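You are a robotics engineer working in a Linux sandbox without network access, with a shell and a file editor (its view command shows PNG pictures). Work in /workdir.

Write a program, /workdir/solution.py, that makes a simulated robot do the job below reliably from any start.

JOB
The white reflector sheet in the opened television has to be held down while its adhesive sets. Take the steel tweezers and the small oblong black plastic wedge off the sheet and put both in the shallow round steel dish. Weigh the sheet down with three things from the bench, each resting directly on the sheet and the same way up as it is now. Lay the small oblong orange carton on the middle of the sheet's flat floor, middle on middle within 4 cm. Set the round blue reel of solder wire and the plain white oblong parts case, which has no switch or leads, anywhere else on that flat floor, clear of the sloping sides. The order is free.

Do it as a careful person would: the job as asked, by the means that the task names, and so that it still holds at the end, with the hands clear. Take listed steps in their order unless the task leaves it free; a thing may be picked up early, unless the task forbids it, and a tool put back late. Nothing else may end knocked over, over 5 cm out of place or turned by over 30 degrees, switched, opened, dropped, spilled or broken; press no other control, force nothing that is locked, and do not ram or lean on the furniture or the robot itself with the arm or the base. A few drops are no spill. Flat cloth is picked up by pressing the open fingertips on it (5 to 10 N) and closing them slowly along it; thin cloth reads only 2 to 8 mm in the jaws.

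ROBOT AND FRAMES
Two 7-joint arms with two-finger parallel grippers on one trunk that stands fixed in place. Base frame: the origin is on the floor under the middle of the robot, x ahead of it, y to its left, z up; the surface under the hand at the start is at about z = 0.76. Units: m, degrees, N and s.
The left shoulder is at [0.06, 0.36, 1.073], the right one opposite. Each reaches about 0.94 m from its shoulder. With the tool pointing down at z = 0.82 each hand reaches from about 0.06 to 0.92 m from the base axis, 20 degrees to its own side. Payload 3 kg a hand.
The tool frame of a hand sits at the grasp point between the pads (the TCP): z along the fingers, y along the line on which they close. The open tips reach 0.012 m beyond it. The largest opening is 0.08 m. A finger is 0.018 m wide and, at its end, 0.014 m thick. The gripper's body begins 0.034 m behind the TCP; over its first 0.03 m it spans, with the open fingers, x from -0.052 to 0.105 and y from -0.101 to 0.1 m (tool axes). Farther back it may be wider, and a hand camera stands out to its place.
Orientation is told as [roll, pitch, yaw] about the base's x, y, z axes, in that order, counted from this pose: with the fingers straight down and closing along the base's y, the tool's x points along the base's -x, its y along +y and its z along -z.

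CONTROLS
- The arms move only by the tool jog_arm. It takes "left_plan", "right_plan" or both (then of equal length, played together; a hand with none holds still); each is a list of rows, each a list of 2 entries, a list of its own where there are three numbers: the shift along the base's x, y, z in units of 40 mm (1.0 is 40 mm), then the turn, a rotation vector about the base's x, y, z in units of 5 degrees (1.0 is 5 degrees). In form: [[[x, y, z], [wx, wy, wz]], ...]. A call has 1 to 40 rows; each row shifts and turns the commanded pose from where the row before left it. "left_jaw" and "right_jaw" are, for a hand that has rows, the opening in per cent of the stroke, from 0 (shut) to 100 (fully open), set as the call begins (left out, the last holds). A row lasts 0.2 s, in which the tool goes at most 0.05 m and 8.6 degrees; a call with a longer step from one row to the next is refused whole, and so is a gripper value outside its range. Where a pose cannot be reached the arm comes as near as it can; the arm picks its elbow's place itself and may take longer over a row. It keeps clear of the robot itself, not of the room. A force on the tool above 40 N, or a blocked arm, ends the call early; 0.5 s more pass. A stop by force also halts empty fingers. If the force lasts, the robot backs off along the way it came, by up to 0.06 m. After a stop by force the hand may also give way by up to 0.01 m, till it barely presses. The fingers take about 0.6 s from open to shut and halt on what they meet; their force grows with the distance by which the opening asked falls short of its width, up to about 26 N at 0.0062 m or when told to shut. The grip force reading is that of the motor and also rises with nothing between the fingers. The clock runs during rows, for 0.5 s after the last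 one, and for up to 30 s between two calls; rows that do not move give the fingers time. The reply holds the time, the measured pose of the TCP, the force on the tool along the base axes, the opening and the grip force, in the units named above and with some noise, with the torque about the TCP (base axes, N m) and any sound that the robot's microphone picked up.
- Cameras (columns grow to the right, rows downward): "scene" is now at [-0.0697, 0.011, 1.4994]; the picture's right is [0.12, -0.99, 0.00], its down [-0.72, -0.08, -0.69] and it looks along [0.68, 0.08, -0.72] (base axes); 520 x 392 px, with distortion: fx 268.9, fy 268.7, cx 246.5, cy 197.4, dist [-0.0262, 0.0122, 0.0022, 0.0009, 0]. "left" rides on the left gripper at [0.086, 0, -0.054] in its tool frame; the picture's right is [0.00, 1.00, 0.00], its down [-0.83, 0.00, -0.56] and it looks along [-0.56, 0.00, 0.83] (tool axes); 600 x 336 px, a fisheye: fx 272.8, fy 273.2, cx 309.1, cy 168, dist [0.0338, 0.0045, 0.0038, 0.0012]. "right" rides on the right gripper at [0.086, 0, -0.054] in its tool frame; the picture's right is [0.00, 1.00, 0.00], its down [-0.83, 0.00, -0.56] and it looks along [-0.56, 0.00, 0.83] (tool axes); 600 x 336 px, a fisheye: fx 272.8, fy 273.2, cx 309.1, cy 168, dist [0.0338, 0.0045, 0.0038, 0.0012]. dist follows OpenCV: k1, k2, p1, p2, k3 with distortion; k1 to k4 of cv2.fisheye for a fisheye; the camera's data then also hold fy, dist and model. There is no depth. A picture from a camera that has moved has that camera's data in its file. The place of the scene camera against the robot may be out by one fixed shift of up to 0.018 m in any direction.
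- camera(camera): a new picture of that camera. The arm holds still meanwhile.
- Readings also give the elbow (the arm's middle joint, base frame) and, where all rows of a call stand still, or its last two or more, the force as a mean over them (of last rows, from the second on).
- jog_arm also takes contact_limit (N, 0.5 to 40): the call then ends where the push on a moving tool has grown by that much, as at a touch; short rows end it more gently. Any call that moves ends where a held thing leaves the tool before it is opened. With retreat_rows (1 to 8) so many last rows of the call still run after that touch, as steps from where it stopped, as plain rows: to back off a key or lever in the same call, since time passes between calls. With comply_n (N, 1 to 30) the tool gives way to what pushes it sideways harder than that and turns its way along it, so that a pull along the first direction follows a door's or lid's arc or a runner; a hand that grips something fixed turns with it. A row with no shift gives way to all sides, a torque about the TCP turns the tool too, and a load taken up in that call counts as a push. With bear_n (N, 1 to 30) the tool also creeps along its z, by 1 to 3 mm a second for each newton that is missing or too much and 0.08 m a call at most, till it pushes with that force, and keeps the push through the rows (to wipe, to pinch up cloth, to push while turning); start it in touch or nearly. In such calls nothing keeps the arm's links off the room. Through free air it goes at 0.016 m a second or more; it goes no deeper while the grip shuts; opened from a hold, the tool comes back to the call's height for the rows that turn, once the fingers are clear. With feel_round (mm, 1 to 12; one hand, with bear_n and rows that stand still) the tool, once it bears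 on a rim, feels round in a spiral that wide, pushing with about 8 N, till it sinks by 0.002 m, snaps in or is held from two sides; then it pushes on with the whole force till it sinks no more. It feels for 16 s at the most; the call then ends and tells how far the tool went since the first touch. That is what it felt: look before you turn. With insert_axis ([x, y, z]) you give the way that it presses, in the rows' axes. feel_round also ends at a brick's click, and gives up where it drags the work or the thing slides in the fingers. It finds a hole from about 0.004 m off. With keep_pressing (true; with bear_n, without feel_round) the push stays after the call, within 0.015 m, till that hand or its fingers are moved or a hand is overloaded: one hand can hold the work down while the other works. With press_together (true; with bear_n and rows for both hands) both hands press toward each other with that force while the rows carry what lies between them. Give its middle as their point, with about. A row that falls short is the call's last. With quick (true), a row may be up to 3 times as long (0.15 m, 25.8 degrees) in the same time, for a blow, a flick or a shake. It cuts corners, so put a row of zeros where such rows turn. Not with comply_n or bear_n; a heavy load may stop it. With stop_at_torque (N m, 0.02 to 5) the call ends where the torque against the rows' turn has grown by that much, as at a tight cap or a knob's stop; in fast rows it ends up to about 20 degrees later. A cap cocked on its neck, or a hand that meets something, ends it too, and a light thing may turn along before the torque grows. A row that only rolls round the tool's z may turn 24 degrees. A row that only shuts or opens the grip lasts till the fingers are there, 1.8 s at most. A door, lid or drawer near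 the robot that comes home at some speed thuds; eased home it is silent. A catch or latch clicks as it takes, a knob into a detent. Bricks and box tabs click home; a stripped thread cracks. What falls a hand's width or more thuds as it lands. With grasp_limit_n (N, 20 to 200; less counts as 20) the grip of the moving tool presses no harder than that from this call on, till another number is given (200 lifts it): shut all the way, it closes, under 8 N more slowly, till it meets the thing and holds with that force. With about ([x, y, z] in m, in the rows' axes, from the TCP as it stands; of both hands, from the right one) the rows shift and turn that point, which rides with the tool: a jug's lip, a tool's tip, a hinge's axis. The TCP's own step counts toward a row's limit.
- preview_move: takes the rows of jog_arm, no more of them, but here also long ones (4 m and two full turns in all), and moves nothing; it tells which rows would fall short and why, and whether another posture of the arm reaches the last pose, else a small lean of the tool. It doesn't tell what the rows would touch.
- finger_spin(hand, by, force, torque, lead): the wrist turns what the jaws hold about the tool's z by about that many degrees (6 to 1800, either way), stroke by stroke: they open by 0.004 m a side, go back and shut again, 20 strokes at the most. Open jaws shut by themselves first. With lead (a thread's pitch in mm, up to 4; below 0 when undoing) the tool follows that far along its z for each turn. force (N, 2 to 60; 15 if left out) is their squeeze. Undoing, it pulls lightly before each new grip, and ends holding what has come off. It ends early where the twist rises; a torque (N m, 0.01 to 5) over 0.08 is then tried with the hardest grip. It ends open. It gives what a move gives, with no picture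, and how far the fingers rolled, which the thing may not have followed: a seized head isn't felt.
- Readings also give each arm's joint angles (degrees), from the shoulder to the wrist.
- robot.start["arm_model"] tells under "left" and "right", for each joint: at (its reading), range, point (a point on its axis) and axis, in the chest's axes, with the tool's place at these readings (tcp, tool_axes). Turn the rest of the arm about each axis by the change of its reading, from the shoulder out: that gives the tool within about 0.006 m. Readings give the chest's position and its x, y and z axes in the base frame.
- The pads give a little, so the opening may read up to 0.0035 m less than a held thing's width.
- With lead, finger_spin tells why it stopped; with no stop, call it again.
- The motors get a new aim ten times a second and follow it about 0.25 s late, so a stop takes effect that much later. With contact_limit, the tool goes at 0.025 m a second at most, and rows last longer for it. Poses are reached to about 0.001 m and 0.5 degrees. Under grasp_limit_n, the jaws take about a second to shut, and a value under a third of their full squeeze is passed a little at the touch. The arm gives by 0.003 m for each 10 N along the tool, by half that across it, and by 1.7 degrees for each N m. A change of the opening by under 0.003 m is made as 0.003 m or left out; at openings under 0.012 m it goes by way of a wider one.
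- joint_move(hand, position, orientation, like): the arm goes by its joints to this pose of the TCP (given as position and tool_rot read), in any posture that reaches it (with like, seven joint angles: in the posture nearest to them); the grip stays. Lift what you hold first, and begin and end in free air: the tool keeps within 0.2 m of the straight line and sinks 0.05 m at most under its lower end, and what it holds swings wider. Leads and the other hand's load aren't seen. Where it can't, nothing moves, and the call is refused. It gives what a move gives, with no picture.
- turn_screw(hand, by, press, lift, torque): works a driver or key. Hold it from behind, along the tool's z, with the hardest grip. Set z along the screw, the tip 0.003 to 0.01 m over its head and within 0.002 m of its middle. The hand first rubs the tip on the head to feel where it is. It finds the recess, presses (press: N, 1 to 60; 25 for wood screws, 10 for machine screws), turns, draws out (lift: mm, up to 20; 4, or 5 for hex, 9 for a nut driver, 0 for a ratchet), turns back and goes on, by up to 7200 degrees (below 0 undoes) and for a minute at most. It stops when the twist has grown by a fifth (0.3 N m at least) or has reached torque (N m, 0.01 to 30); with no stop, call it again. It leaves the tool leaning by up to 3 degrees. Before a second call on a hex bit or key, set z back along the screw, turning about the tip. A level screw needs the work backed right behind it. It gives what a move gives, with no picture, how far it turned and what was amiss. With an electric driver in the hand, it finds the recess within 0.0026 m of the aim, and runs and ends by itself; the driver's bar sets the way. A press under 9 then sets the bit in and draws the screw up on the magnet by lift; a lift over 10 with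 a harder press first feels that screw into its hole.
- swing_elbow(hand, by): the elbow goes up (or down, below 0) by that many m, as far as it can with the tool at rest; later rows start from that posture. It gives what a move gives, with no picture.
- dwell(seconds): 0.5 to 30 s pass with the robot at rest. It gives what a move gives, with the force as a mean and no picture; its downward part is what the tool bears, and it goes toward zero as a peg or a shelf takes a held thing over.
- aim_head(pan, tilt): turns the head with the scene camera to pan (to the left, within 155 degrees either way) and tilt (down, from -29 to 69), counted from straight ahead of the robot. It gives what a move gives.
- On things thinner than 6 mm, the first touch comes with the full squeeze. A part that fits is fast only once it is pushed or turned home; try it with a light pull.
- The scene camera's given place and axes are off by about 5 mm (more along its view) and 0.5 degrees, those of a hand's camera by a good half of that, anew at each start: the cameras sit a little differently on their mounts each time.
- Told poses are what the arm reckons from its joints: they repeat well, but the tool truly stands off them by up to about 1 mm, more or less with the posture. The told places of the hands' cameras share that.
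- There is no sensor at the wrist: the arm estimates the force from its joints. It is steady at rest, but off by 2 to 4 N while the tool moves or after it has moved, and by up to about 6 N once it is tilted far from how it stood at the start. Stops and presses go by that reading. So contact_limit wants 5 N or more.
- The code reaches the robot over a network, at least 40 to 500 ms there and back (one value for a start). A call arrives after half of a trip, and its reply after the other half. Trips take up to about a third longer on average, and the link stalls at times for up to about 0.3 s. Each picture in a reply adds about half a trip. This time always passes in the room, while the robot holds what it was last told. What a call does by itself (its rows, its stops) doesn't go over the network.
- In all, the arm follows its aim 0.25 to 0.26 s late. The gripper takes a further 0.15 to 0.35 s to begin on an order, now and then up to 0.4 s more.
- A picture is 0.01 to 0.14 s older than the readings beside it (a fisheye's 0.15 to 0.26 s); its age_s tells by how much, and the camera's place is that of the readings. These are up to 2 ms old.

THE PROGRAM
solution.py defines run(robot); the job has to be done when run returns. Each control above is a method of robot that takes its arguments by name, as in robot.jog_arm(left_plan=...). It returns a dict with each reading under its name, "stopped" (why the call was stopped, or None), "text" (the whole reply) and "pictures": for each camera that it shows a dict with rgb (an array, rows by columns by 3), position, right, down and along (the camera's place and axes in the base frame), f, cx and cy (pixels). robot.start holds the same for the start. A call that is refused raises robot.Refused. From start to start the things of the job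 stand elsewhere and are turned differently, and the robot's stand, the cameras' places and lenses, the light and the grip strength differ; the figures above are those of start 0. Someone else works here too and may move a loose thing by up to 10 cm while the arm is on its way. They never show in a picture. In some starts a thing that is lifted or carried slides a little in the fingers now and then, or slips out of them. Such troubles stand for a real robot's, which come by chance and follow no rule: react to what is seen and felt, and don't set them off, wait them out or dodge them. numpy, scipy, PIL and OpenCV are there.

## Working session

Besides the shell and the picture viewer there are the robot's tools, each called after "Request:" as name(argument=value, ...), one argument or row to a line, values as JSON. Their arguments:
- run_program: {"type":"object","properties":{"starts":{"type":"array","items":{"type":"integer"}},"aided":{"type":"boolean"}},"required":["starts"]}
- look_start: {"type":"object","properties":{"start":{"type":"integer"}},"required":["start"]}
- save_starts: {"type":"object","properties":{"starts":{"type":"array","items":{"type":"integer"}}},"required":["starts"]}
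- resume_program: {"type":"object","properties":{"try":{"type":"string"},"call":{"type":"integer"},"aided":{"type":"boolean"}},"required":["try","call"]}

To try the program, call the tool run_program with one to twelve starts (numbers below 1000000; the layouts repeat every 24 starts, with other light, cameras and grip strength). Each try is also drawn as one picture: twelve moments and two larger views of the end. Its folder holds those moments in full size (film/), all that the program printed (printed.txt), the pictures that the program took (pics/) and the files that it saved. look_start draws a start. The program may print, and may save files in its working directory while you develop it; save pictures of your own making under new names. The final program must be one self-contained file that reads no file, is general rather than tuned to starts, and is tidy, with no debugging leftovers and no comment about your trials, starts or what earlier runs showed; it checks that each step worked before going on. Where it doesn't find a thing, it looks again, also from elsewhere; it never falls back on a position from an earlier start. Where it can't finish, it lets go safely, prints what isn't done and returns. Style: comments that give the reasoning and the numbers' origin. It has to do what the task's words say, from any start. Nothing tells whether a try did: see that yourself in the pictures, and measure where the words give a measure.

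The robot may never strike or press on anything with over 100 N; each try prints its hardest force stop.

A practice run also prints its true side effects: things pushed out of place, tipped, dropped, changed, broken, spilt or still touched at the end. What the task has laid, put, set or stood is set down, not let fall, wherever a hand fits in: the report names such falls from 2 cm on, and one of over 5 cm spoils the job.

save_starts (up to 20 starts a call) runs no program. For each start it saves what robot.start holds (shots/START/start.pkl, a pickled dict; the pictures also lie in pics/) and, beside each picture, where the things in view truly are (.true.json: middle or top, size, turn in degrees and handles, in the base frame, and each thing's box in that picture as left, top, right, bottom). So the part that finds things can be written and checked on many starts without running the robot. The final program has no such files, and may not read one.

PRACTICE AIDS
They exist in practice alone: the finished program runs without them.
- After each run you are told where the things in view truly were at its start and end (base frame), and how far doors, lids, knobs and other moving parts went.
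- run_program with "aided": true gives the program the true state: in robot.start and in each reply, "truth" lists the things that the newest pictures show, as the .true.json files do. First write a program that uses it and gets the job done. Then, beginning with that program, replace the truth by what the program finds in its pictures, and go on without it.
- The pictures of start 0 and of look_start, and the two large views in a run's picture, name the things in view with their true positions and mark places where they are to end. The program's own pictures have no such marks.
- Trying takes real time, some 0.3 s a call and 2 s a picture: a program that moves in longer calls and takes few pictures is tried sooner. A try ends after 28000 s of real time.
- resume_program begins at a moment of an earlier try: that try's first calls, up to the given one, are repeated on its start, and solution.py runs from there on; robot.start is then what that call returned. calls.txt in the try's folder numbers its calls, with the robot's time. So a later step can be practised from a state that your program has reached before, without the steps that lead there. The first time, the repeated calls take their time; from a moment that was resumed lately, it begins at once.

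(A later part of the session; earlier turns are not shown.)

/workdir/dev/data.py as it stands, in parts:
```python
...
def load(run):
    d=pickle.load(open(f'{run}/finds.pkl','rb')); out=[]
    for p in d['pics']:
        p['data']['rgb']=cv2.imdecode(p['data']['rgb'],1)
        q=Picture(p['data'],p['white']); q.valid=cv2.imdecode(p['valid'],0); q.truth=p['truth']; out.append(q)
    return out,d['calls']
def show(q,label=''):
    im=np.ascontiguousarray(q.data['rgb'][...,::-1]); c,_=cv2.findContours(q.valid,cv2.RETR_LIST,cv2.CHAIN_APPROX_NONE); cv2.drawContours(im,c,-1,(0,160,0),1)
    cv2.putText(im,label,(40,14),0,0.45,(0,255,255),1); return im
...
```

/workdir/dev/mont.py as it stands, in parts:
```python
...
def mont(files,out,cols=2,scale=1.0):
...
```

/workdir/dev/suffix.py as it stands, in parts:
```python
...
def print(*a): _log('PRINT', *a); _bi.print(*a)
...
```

```bash
cd /workdir && cat src/d_plan.py src/e_job.py
```

```text
# ------------------------------------------------------------------- planning

@dataclass
class Grip:
    pose: Pose
    opening: float
    turn: float             # of the hand against the thing's long axis
    height: float           # of the TCP over the thing's underside
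    cost: float


@dataclass
class Berth:
    """A way to set a held thing down."""
    place: Place
    pose: Pose
    short: float            # how much higher the hand has to stop to touch nothing else
    cost: float


def grip_point(thing):
    """Along the thing from its middle. The tweezers balance nearer their joined end."""
    return -0.004 if thing is TWEEZERS else 0.0


def release_opening(thing):
    """In the dish there is room for only 0.004 of play a side."""
    return thing.width + (0.008 if thing in SMALL else 0.022)


def lack_of_room(bench, pose, opening, ignore):
    """How much higher than pose the hand has to stay. Its body keeps 0.004 clear."""
    fingers, body = hand_points(opening)
    return max(0.0, -bench.headroom(pose.to_base(fingers), ignore),
               0.004 - bench.headroom(pose.to_base(body), ignore))


def grips(bench, arm, thing):
    """The ways this arm can take the thing from above, across its width, best first."""
    place, support = bench.at[thing], bench.support(thing)
    # Flat things are taken with the very tips, 0.001 over the ground; the
    # others with the pads at mid height, below the reel's upper flange.
    height = TIP + (0.001 if thing in SMALL else 0.005)
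    openings = (0.030, 0.022) if thing in SMALL else (OPEN, thing.width + 0.014)
    found = []
    for turn, opening in product(range(0, 360, 180 if thing.period else 15), openings):
        pose = arm.wound(Pose(place.to_base([grip_point(thing), 0]), support + height, place.yaw + turn))
        short = lack_of_room(bench, pose, opening, [thing])
        cost = arm.strain(pose) + 200 * short + (0.5 if opening != openings[0] else 0)
        # Fingers that stay more than 0.010 higher would hold too little of a box.
        rise = 0.0 if thing in SMALL else min(short, 0.010)
        if np.isfinite(cost):
            found.append(Grip(pose.at(pose.z + rise), opening, turn, height + rise, cost))
    return sorted(found, key=lambda grip: grip.cost)


def dish_berths(bench, thing, grip):
    """The wedge goes a little to one side, so that the tweezers find room beside it."""
    for yaw in range(0, 360, 10):
        frame = Place(bench.at[DISH].xy, yaw)
        if thing is WEDGE:
            # Opened fingers span 0.023 each way: 0.011 aside leaves 0.005 to the wall.
            for aside in (-0.011, 0.011):
                place = Place(frame.to_base([0, aside]), yaw)
                yield place, Pose(place.xy, DISH_FLOOR_Z + grip.height, yaw + grip.turn), 0.0
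            continue
        cos, sin = unit(TWEEZERS_PITCH)
        along, up = np.append(cos * unit(yaw), sin), np.append(-sin * unit(yaw), cos)
        for aside in (-0.008, -0.004, 0.0, 0.004, 0.008):
            butt = np.append(frame.to_base([0.005 - DISH_FLOOR_R, aside]), DISH_FLOOR_Z)
            tcp = butt + along * (thing.length / 2 + grip_point(thing)) + up * grip.height
            spine = butt + np.outer(np.linspace(0, thing.length, 26), along)
            crowding = sum(bench.headroom(spine, [thing, DISH], m) < 0 for m in (0.004, 0.007, 0.010))
            yield (Place((butt + along * thing.length / 2)[:2], yaw),
                   Pose(tcp[:2], tcp[2], yaw + grip.turn, TWEEZERS_PITCH * unit(yaw)),
                   0.7 * crowding + 30 * abs(aside))


def floor_berths(bench, thing, grip):
    """Places on the line between the lens rows, cheaper the more room they leave.

    For a thing that belongs elsewhere they are a halfway stop, where the other
    arm can take it over.
    """
    floor = bench.floor
    others = [(other, place) for other, place in bench.at.items() if other is not thing]
    if thing is not CARTON and not bench.is_done(CARTON):
        others.append((CARTON, floor))
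    rim = np.vstack([edge_points(thing.outline, 0.02, 2)[0].reshape(-1, 2), [0, 0]])
    for along, turn in product(np.linspace(-0.24, 0.24, 49), range(0, 360, 90)):
        place = Place(floor.to_base([along, 0]), floor.yaw + turn)
        room = min([bench.band_margin(thing, place)]
                   + [bench.gap(other, place.to_base(rim), at).min() for other, at in others])
        if room < 0.005:
            continue
        cost = 4 * float(ramp(room, 0.04, 0.0))
        if thing is CARTON:
            cost += 0 if abs(along) < 0.005 else 20 + 50 * abs(along)
        elif thing in SMALL:
            cost += 40 + 10 * norm(place.xy - bench.at.get(DISH, floor).xy)
        else:
            cost += 0.25 - abs(along)       # outer places first: they leave room for the next
        yaw = place.yaw + (grip.turn if thing.period else 0)
        yield place, Pose(place.to_base([grip_point(thing), 0]), FLOOR_Z + grip.height, yaw), cost


def berths(bench, arm, thing, grip, blocked=()):
    """The ways this arm can set the thing down from that grip, best first."""
    options = list(floor_berths(bench, thing, grip))
    if thing in SMALL and DISH in bench.at:
        options += dish_berths(bench, thing, grip)
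    found = []
    for place, pose, cost in options:
        pose = arm.wound(pose)
        cost += arm.strain(pose) + abs(pose.yaw - grip.pose.yaw) / 400
        if np.isfinite(cost) and all(norm(place.xy - xy) > 0.07 for xy in blocked):
            short = lack_of_room(bench, pose, release_opening(thing), [thing, DISH])
            found.append(Berth(place, pose, short, cost + 400 * short))
    return sorted(found, key=lambda berth: berth.cost)


def transfers(bench, arms, thing):
    """All (arm, grip, berth) that would move the thing, best first."""
    found = []
    for arm in arms:
        for grip in grips(bench, arm, thing)[:4]:
            found += [(arm, grip, berth) for berth in varied(berths(bench, arm, thing, grip))]
    return sorted(found, key=lambda way: way[1].cost + way[2].cost)


def varied(sorted_berths, count=4):
    """The best few that differ enough for one to work where another does not."""
    chosen = []
    for berth in sorted_berths:
        if all(norm(berth.pose.xy - c.pose.xy) > 0.08 or abs(berth.pose.yaw - c.pose.yaw) > 35
               for c in chosen):
            chosen.append(berth)
            if len(chosen) == count:
                break
    return chosen


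def drag_goal(bench, arm, thing):
    """The nearest free place where the arm can take the thing from straight above."""
    place = bench.at[thing]
    rim = place.to_base(edge_points(thing.outline, 0.02, 2)[0].reshape(-1, 2))
    inward = arm.heading(place.xy) + 180
    for distance, swerve in product(np.arange(0.02, 0.25, 0.005), (0, 15, -15, 30, -30, 45, -45, 60, -60)):
        shift = distance * unit(inward + swerve)
        if arm.radius(place.xy + shift) < UPRIGHT_REACH - 0.02:
            swept = np.vstack([rim + part * shift for part in (0.5, 0.75, 1.0)])
            swept = np.column_stack([swept, np.full(len(swept), bench.support(thing) + 0.003)])
            if bench.headroom(swept, [thing], 0.008) > 0:
                return place.xy + shift
    return None


# -------------------------------------------------------------------- the job

class Job:
    def __init__(self, robot):
        self.robot = robot
        self.arms = [Arm(robot, "left"), Arm(robot, "right")]
        self.bench = None

    # ---- looking

    def take_turn(self, arm):
        """Only one arm works at a time; the other waits at its side."""
        for other in self.arms:
            if other is not arm:
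                other.park()

    def snap(self, arm):
        # The arm lags 0.25 s and the picture is as old again: stand still first.
        arm.play([STILL] * 2, arm.pose)
        arm.check_hold()
        picture = Picture(self.robot.camera(camera=arm.side)["pictures"][arm.side], arm.white)
        picture.hide_hand(arm.measured_pose(), arm.opening)
        return picture

    def view_from_above(self, xy, z=1.05, swing=0):
        """A wide picture of the bench round xy, by the hand on that side."""
        arm = min(self.arms, key=lambda a: a.radius(xy))
        self.take_turn(arm)
        heading = arm.heading(xy)
        radius = np.clip(arm.radius(xy), 0.36, 0.68)
        # The camera looks 34 degrees ahead of the fingers. Leaning them back
        # turns it downward, where there is no need to look farther out.
        back = 24 * float(ramp(arm.radius(xy), 0.70, 0.55))
        yaw = 0.4 * heading + swing
        arm.travel(arm.wound(Pose(arm.shoulder + radius * unit(heading), z, yaw, -back * unit(yaw))), OPEN)
        return arm, self.snap(arm)

    def find_television(self):
        for arm in self.arms:
            arm.park()
        for pan in (0, 30, -30, 60, -60):
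            self.robot.aim_head(pan=pan, tilt=50)
            rough = find_sheet(Picture(self.robot.camera(camera="scene")["pictures"]["scene"]))
            if rough:
                # The head camera may be 0.03 off; a hand's is good to about 0.005 from there.
                arm, picture = self.view_from_above(rough.xy, 1.08)
                sheet = fit_sheet(picture, rough)
                if sheet:
                    arm.white = picture.white
                    self.bench = Bench(sheet)
                    return picture
        raise Trouble("the television was not found")

    def lookouts(self):
        """Four places whose views cover the bench in reach, then more between and beside them."""
        first = [(0.42, 0.27), (0.80, 0.22), (0.42, -0.27), (0.80, -0.22)]
        more = [(0.45, -0.60), (0.70, -0.55), (0.45, -0.02), (0.75, 0.02), (0.70, 0.55), (0.45, 0.60)]
        return np.array(first), np.array(more)

    def survey(self, things, pictures=()):
        """Look over the bench and keep, for each thing, the place that fits best."""
        best = {}

        def scan(picture, wanted):
            for thing in wanted:
                place = self.spot(picture, thing, picture.aim(BENCH_Z), 0.40)
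                if place and (thing not in best or place.score > best[thing].score):
                    best[thing] = place

        for picture in pictures:
            scan(picture, things)
        for lookouts in self.lookouts():
            wanted = things if lookouts is None else [t for t in things if t not in best or len(lookouts) == 4]
            for xy in lookouts if wanted else ():
                arm, picture = self.view_from_above(xy)
                if arm.white is None:
                    arm.white = picture.white
                scan(picture, wanted)
        self.bench.at.update(best)

    def spot(self, picture, thing, xy, radius):
        """Where the picture shows the thing within radius of xy, or None."""
        bench = self.bench
        if thing is TWEEZERS and bench.in_dish(thing):
            slope = np.tan(np.radians(TWEEZERS_PITCH)) * unit(bench.at[thing].yaw)
            butt = bench.at[thing].to_base([-thing.length / 2, 0])
            place = find_thing(picture, thing, bench.at[thing].xy, 0.03,
                               lambda p: DISH_FLOOR_Z + (p - butt) @ slope)
            if place:
                return place
        return find_thing(picture, thing, xy, radius, bench.ground)

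    def update(self, picture, thing, radius=0.13):
        """Look for the thing round its last place: someone may have moved it by 0.10."""
        bench = self.bench
        place = self.spot(picture, thing, bench.at[thing].xy, radius)
        if place:
            if thing is DISH:       # what lies in the dish goes along with it
                for small in filter(bench.in_dish, SMALL):
                    bench.at[small].xy = bench.at[small].xy + place.xy - bench.at[DISH].xy
            bench.at[thing] = place
        return place is not None

    def search(self, thing):
        """Find a thing again: from above its last place, then all over the bench."""
        if thing in self.bench.at:
            for z, swing in ((0.95, 0), (0.93, -50), (0.99, 50)):
                if self.update(self.view_from_above(self.bench.at[thing].xy, z, swing)[1], thing, 0.20):
                    return
            del self.bench.at[thing]
        self.survey([thing])
        if thing not in self.bench.at:
            raise Trouble(f"the {thing.name} was not found")

    # ---- handling

    def draw_nearer(self, thing):
        """Slide a box that lies beyond upright reach nearer, with the fingertips on its top.

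        Leaning the fingers outward gains up to 0.11 of reach. The hand is turned
        so that its camera is on the upper side, clear of the bench.
        """
        bench = self.bench
        if thing in SMALL:
            raise Trouble(f"the {thing.name} is out of reach")
        xy = bench.at[thing].xy
        # An arm that also reaches the floor's middle saves handing the thing over.
        arm = min(self.arms, key=lambda a: a.radius(xy)
                  - (0.1 if a.radius(bench.floor.xy) < UPRIGHT_REACH and a.radius(xy) < 0.88 else 0))
        self.take_turn(arm)
        heading = arm.heading(xy)
        arm.travel(Pose(arm.shoulder + 0.785 * unit(heading), 0.90, heading, 10 * unit(heading)), OPEN)
        if not self.update(self.snap(arm), thing):
            self.search(thing)
            return
        place = bench.at[thing]
        if arm.radius(place.xy) < UPRIGHT_REACH:
            return
        goal = drag_goal(bench, arm, thing)
        if goal is None:
            raise Trouble(f"there is no room to slide the {thing.name} into reach")
        top = bench.support(thing) + thing.height
        # Beyond 46 degrees the forearm would come down to the television's frame.
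        lean = next((a for a in range(10, 46, 2) if arm.reach(top + 0.015, a) > arm.radius(place.xy) + 0.008), 46)
        spots = place.to_base(list(product(np.linspace(-1, 1, 31) * (thing.length / 2 - 0.010),
                                           np.linspace(-1, 1, 15) * (thing.width / 2 - 0.006))))
        spots = spots[arm.radius(spots) < arm.reach(top + 0.015, lean) + 0.002]
        if not len(spots):
            raise Trouble(f"the {thing.name} is out of reach")
        spot = spots[norm(spots - place.xy).argmin()]
        shift = goal - place.xy
        if abs(place.to_local(spot)[1]) > 0.005:
            # Pulled far by its edge a box would roll over: fetch it a little, then press anew.
            shift *= min(1.0, 0.02 / norm(shift))
        heading = arm.heading(spot)
        press = arm.wound(Pose(spot, top, heading + 180, lean * unit(heading)))
        tcp = 2 * press.position - press.to_base([-0.009, 0, TIP])     # the tips' lower edge on the spot
        press = replace(press, xy=tcp[:2], z=tcp[2])
        arm.move(replace(arm.pose, yaw=press.yaw), 0.0)
        arm.move(press.at(press.z + 0.03))
        if abs(arm.touch_down(press, force=7)) < 0.0045:
            arm.nudge(-0.0012)      # about 5 N more, so that the pads keep their hold
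            arm.feel_to(replace(arm.pose, xy=arm.pose.xy + shift), 18, 0.005)
        arm.rise()
        arm.move(Pose(arm.shoulder + 0.74 * unit(heading), 0.90, press.yaw))
        self.search(thing)

    def choose(self, thing):
        """The best transfer that the robot says it can follow, or None."""
        for arm, grip, berth in transfers(self.bench, self.arms, thing)[:16]:
            self.take_turn(arm)
            arm.rise()
            above = grip.pose.overhead()
            if arm.can_follow([above, grip.pose, above, berth.pose.overhead(), berth.pose]):
                return arm, grip
        return None

    def approach(self, thing):
        """Bring a hand over the thing, until a look from there finds it unmoved."""
        bench = self.bench
        if thing not in bench.at:
            self.search(thing)
        for _ in range(8):
            before = bench.at[thing]
            if all(arm.radius(before.xy) > UPRIGHT_REACH for arm in self.arms):
                self.draw_nearer(thing)
                continue
            way = self.choose(thing)
            if way is None:
                raise Trouble(f"no hand can get at the {thing.name}")
            arm, grip = way
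            arm.travel(grip.pose.overhead(), OPEN)
            if not self.update(self.snap(arm), thing):
                self.search(thing)
            elif norm(bench.at[thing].xy - before.xy) < 0.02:
                for fresh in grips(bench, arm, thing):
                    if abs(fresh.pose.yaw - grip.pose.yaw) < 25:
                        return arm, fresh
        raise Trouble(f"the {thing.name} was never where the last look had shown it")

    def pick(self, arm, thing, grip):
        arm.move(grip.pose.at(max(grip.pose.z + 0.045, FRAME_Z + 0.01)), grip.opening)
        if thing in SMALL:
            # The tweezers' lower leg is 0.002 thick: feel for the ground, then
            # come just off it, so that the shutting tips don't pinch the sheet.
            early = arm.touch_down(grip.pose)
            arm.nudge(0.0012)
        else:
            arm.feel_to(grip.pose, 10, 0.005)
            early = arm.pose.z - grip.pose.z
        if early > 0.007:
            raise Trouble(f"the fingers met something on their way down to the {thing.name}")
        arm.set_jaws(0.0)
        # The reading may be 0.0035 under the width; on the reel's wire it is 0.008 under.
        if not max(0.004, thing.width - 0.012) < arm.opening < thing.width + 0.005:
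            arm.set_jaws(grip.opening)
            raise Trouble(f"the fingers did not shut on the {thing.name}")
        arm.held = thing
        arm.rise()

    def carry(self, arm, thing, grip, blocked):
        """Bring the held thing over its berth. The dish gets a fresh look from there."""
        bench = self.bench
        for _ in range(5):
            berth = next((b for b in varied(berths(bench, arm, thing, grip, blocked), 10)
                          if arm.can_follow([b.pose.overhead(), b.pose])), None)
            if berth is None:
                break
            arm.travel(berth.pose.overhead())
            if DISH not in bench.at or bench.gap(DISH, berth.place.xy) > 0:
                return berth
            before = bench.at[DISH].xy
            if not self.update(self.snap(arm), DISH):
                arm.move(Pose(arm.pose.xy, 0.96, arm.pose.yaw, -15 * unit(arm.pose.yaw)))
                if not self.update(self.snap(arm), DISH, 0.20):
                    del bench.at[DISH]      # the thing is parked on the floor meanwhile
            elif norm(bench.at[DISH].xy - before) < 0.02:
                for fresh in berths(bench, arm, thing, grip, blocked):
                    if abs(fresh.pose.yaw - berth.pose.yaw) < 15 and bench.gap(DISH, fresh.place.xy) < 0:
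                        return fresh
        raise Trouble(f"no place for the {thing.name} is in reach")

    def put(self, arm, thing, grip):
        blocked = []
        for _ in range(3):
            berth = self.carry(arm, thing, grip, blocked)
            arm.move(berth.pose.at(CARRY_Z - 0.015))
            early = arm.touch_down(berth.pose.at(berth.pose.z + berth.short), 0.0 if berth.short else 0.005)
            # A thing that slid in the fingers touches a little early. From 0.015
            # on, it stands on something else: every box and the rim are higher.
            if early < 0.015:
                arm.nudge(0.0008)
                arm.held = None
                arm.set_jaws(release_opening(thing))
                self.bench.at[thing] = berth.place
                arm.rise()
                return
            arm.rise()
            if thing in WEIGHTS:
                blocked.append(berth.place.xy)
        raise Trouble(f"something is in the way of the {thing.name}")

    def confirm(self, arm, thing):
        """Look at what the hand has just set down."""
        arm.move(Pose(arm.pose.xy, CARRY_Z + 0.02, arm.pose.yaw), OPEN)
        picture = self.snap(arm)
        if self.bench.in_dish(thing):
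            self.update(picture, DISH, 0.03)
        if not self.update(picture, thing, 0.05):
            self.search(thing)

    def let_go(self, arm):
        """Set down whatever the hand holds, right where it is, and lift the hand clear."""
        if arm.held:
            thing, arm.held = arm.held, None
            arm.feel_to(arm.pose.at(BENCH_Z + TIP), 7, 0.003)
            arm.set_jaws(release_opening(thing))
            self.bench.at[thing] = Place(arm.pose.xy, arm.pose.yaw)
        arm.rise()

    def settle(self, thing):
        """Move one thing until a look shows it where it belongs."""
        for _ in range(4):
            if self.bench.is_done(thing):
                return
            try:
                try:
                    if thing in SMALL and DISH not in self.bench.at:
                        self.search(DISH)
                    arm, grip = self.approach(thing)
                    self.pick(arm, thing, grip)
                    self.put(arm, thing, grip)
                    self.confirm(arm, thing)
                except Slipped as slip:
                    print(f"Note: {slip}.")
                    self.bench.at[thing] = Place(slip.xy)
                    self.search(thing)
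            except (Trouble, self.robot.Refused) as trouble:
                print(f"Note: {trouble}.")
                for arm in self.arms:
                    self.let_go(arm)

    def inspect(self):
        """Look at everything once more: later steps, or someone else, may have shifted it."""
        bench = self.bench
        for group in ((DISH,) + SMALL, (REEL,), (CARTON,), (CASE,)):
            known = [thing for thing in group if thing in bench.at]
            if known:
                picture = self.view_from_above(bench.at[known[0]].xy, 0.90)[1]
            for thing in known:
                if not self.update(picture, thing, 0.05):
                    try:
                        self.search(thing)
                    except Trouble as trouble:
                        print(f"Note: {trouble}.")

    def undone(self):
        return [t for t in SMALL + WEIGHTS if not (self.bench and self.bench.is_done(t))]

    def work(self):
        picture = self.find_television()
        self.survey(SMALL + WEIGHTS + (DISH,), [picture])
        for _ in range(3):
            # The sheet is cleared first, so that no weight comes to lie on a small thing.
            for thing in SMALL + (REEL, CARTON, CASE):
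                self.settle(thing)
            self.inspect()
            if not self.undone():
                return

    def withdraw(self):
        for arm in self.arms:
            try:
                self.let_go(arm)
                arm.park()
            except (Trouble, self.robot.Refused) as trouble:
                print(f"Note: {trouble}.")


def run(robot):
    job = Job(robot)
    try:
        job.work()
    except (Trouble, robot.Refused) as trouble:
        print(f"Stopped: {trouble}.")
    job.withdraw()
    undone = job.undone()
    if undone:
        print("Not done, or not seen in its place: " + ", ".join(thing.name for thing in undone) + ".")
    else:
        print("Done: tweezers and wedge are in the dish; carton, reel and case rest on the sheet.")
```

```bash
cd /workdir && cat dev/suffix.py dev/data.py dev/list.py dev/mont.py dev/f.sh; ls runs
```

```text
# ---- DEV ONLY
import pickle as _pk, time as _tm, builtins as _bi, traceback as _tb
_f = open('log.txt', 'w'); _T = {}; _calls = []; _pics = []; _now = [0]
_N = {WEDGE: 'black plastic wedge', TWEEZERS: 'steel tweezers', CARTON: 'orange carton', REEL: 'reel of solder wire', CASE: 'white parts case', DISH: 'steel screw dish'}
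def _log(*a): _f.write(f'{_now[0]:6.1f} ' + ' '.join(map(str, a)) + '\n'); _f.flush()
def print(*a): _log('PRINT', *a); _bi.print(*a)
class _Rob:
    def __init__(s, r): s.r = r; s.start = r.start; s.Refused = r.Refused; s.note(r.start)
    def note(s, rep):
        _now[0] = rep.get('time', _now[0]); tr = rep.get('truth')
        if tr:
            for t in (tr['things'] if isinstance(tr, dict) else tr): _T[t['name']] = dict(t, t=_now[0])
    def __getattr__(s, n):
        def f(**k):
            try: rep = getattr(s.r, n)(**k)
            except s.Refused as e: _log('REFUSED', n, e); raise
            s.note(rep)
            if n == 'jog_arm':
                h = 'left' if 'left_plan' in k else 'right'
                _log('  jog', h, len(k[h + '_plan']), {a: round(b, 1) for a, b in k.items() if 'plan' not in a}, rep[h + '_position'], rep[h + '_tool_rot'], 'F', rep[h + '_ft_force'], 'w', rep[h + '_width'], 'q', [round(q) for q in rep[h + '_joint angles']], rep['stopped'] or '', [l for l in rep['text'].split('\n') if 'sound' in l or 'heard' in l] or '')
            if n == 'preview_move' and 'every row' not in rep['text']: _log('  PREVIEW', rep['text'])
            return rep
        return f
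_find = find_thing
def find_thing(picture, thing, xy, radius, ground, *a, **k):
    t0 = _tm.process_time(); p = _find(picture, thing, xy, radius, ground, *a, **k); dt = _tm.process_time() - t0
    if not hasattr(picture, 'idx'):
        picture.idx = len(_pics); picture.truth = dict(_T); _pics.append(dict(data=picture.data, white=picture.white, valid=picture.valid, truth=dict(_T)))
    t = picture.truth.get(_N[thing])
    flat = hasattr(ground, '__self__')
    plane = None if flat else [float(ground(np.array(q, float))) for q in ([0, 0], [1, 0], [0, 1])]
    _calls.append(dict(pic=picture.idx, thing=_N[thing], xy=xy, radius=radius, plane=plane, sheet=(_job[0].bench.sheet.xy, _job[0].bench.sheet.yaw), got=p and (p.xy, p.yaw, p.score)))
    msg = 'none' if p is None else f'{p.xy.round(4)} {p.yaw:.0f} s={p.score:.2f}'
    if t and p: msg += f' err={((p.xy - t["centre"][:2]) * 1000).round(1)}'
    _log('FIND', thing.name, 'pic', picture.idx, 'r', radius, msg, 'true', t and (t['centre'], t['yaw'], t['tilt']), f'{dt:.1f}s')
    if USE_TRUTH and t:
        return Place(np.array(t['centre'][:2]), t['yaw'] if thing.period else 0., 1.) if norm(np.array(t['centre'][:2]) - xy) < radius else None
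    return p
_job = []
def _wrap(n):
    g = getattr(Job, n)
    def f(s, *a, **k):
        if not _job: _job.append(s)
        _log(n.upper(), *[getattr(x, 'name', getattr(x, 'side', '')) for x in a]); r = g(s, *a, **k)
        if n in ('carry',): _log('   ->', r)
        if n == 'approach' and r: _log('   ->', r[0].side, r[1])
        if n == 'find_television': _log('   -> SHEET', s.bench.sheet, s.bench.floor.xy, _T.get('backlight pan of the television'))
        return r
    setattr(Job, n, f)
for _n in ('find_television', 'survey', 'search', 'draw_nearer', 'approach', 'pick', 'carry', 'put', 'confirm', 'inspect', 'withdraw'): _wrap(_n)
_run = run
def run(robot):
    try: _run(_Rob(robot))
    except Exception: _log(_tb.format_exc()); raise
    finally:
        for p in _pics:
            p['data'] = dict(p['data']); p['data']['rgb'] = cv2.imencode('.png', np.asarray(p['data']['rgb']))[1]; p['valid'] = cv2.imencode('.png', p['valid'])[1]
        _pk.dump(dict(pics=_pics, calls=_calls), open('finds.pkl', 'wb'))
import pickle,glob,cv2,numpy as np,sys
sys.path.insert(0,'/workdir/dev')
import sol
from sol import *
N={'black plastic wedge':WEDGE,'steel tweezers':TWEEZERS,'orange carton':CARTON,'reel of solder wire':REEL,'white parts case':CASE,'steel screw dish':DISH}
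def load(run):
    d=pickle.load(open(f'{run}/finds.pkl','rb')); out=[]
    for p in d['pics']:
        p['data']['rgb']=cv2.imdecode(p['data']['rgb'],1)
        q=Picture(p['data'],p['white']); q.valid=cv2.imdecode(p['valid'],0); q.truth=p['truth']; out.append(q)
    return out,d['calls']
def show(q,label=''):
    im=np.ascontiguousarray(q.data['rgb'][...,::-1]); c,_=cv2.findContours(q.valid,cv2.RETR_LIST,cv2.CHAIN_APPROX_NONE); cv2.drawContours(im,c,-1,(0,160,0),1)
    cv2.putText(im,label,(40,14),0,0.45,(0,255,255),1); return im
def draw(im,q,thing,place,z,col=(255,0,255)):
    P=place.to_base(thing.outline); px=q.project(np.column_stack([P,np.broadcast_to(z,len(P))])); cv2.polylines(im,[(px*16).round().astype('i4')],True,col,1,cv2.LINE_AA,4)
import json,sys,glob
import numpy as np
def truth(s):
    d={}
    for c in ['scene','left','right']:
        for t in json.load(open(f'shots/{s}/pics/000_{c}.true.json'))['things']:
            d.setdefault(t['name'],t)
    return d
if __name__=='__main__':
    names=set()
    for s in range(24): names|=set(truth(s))
    for n in sorted(names):
        print(n)
        for s in range(26):
            t=truth(s).get(n)
            if t and 'lead' not in n and 'sprung' not in n and 'blanket' not in n: print('  ',s,t.get('centre',t.get('top')),t.get('size'),t.get('yaw'),t.get('tilt'),t.get('foot_top_z'))
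import sys,cv2,numpy as np
def mont(files,out,cols=2,scale=1.0):
    ims=[cv2.imread(f) if isinstance(f,str) else f for f in files]
    ims=[cv2.resize(i,None,fx=scale,fy=scale,interpolation=cv2.INTER_CUBIC if scale>1 else cv2.INTER_AREA) for i in ims]
    h=max(i.shape[0] for i in ims);w=max(i.shape[1] for i in ims)
    rows=(len(ims)+cols-1)//cols
    M=np.zeros((rows*h,cols*w,3),np.uint8)
    for k,i in enumerate(ims):
        r,c=divmod(k,cols);M[r*h:r*h+i.shape[0],c*w:c*w+i.shape[1]]=i
        if isinstance(files[k],str): cv2.putText(M,files[k][-32:],(c*w+3,r*h+12),0,0.4,(0,255,255),1)
    cv2.imwrite(out,M)
if __name__=='__main__':
    mont(sys.argv[4:],sys.argv[1],int(sys.argv[2]),float(sys.argv[3]))
awk -v a=$2 -v b=$3 '$1>=a && $1<=b' runs/$1/log.txt | sed 's/contact_limit/lim/; s/array//g; s/, /,/g; s/stopped in row/STOP/' | cut -c1-${4:-150}; echo
003_start0
004_start11
005_start11
005_start23
006_start0
007_start0
007_start11
007_start2
```

View /workdir/start0/pics/000_scene.png

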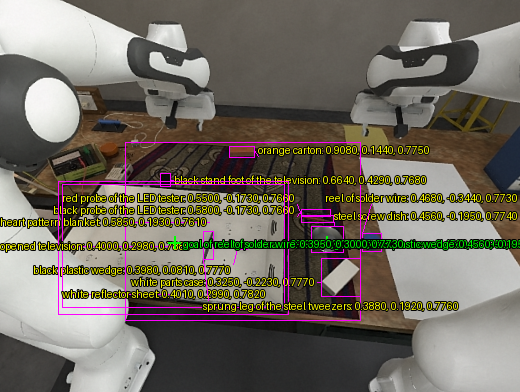

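```bash
cd /workdir && cat > dev/v1.py <<'E'
import sys
from data import *
from mont import mont
run=sys.argv[1]; idx=list(map(int,sys.argv[2:]))
P,C=load('runs/'+run)
print(len(P))
mont([show(P[i],str(i)) for i in idx if i<len(P)],'/tmp/m.png',3 if len(idx)>4 else 2,1.0)
E
PYTHONPATH=dev python3 dev/v1.py 007_start2 0 1 2 3 4 5 6 7 8; cat shots/0/pics/000_scene.true.json | python3 -c "
import json,sys
for t in json.load(sys.stdin)['things']: print(t['name'],t.get('centre',t.get('top')),t.get('size'),t.get('yaw'))"
```

```text
steel tweezers [0.389, 0.192, 0.773] [0.125, 0.01, 0.002] -4.0
steel screw dish [0.456, -0.195, 0.774] [0.104, 0.101, 0.023] 179.0
black plastic wedge [0.398, 0.081, 0.777] [0.034, 0.01, 0.008] -94.0
orange carton [0.908, 0.144, 0.775] [0.11, 0.04, 0.026] -81.0
backlight pan of the television [0.395, 0.3, 0.773] [0.56, 0.14] -90.0
white parts case [0.325, -0.223, 0.777] [0.118, 0.049, 0.029] 136.0
reel of solder wire [0.468, -0.344, 0.773] [0.054, 0.054, 0.026] -35.0
black lead of the LED tester [0.591, 0.279, 0.764] None None
red lead of the LED tester [0.581, 0.294, 0.764] None None
heart pattern blanket [0.585, 0.193, 0.761] None None
black stand foot of the television [0.664, 0.429, 0.768] [0.131, 0.045, 0.012] -164.0
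black probe of the LED tester [0.58, -0.173, 0.766] [0.115, 0.01, 0.009] -98.0
red probe of the LED tester [0.55, -0.173, 0.766] [0.115, 0.01, 0.009] -98.0
white reflector sheet [0.401, 0.299, 0.782] None None
opened television [0.4, 0.298, 0.788] [0.728, 0.421, 0.051] -90.0
sprung leg of the steel tweezers [0.388, 0.192, 0.776] None NoneTraceback (most recent call last):
  File "/workdir/dev/v1.py", line 2, in <module>
    from data import *
  File "/workdir/dev/data.py", line 1, in <module>
    import pickle,glob,cv2,numpy as np,sys
ModuleNotFoundError: No module named 'cv2'
```

View /tmp/m.png

```text
The path /tmp/m.png does not exist. Please provide a valid path.
```

```bash
cd /workdir && echo $PYTHONPATH; python3 dev/v1.py 007_start2 0 1 2 3 4 5 6 7 8
```

```text
39
```

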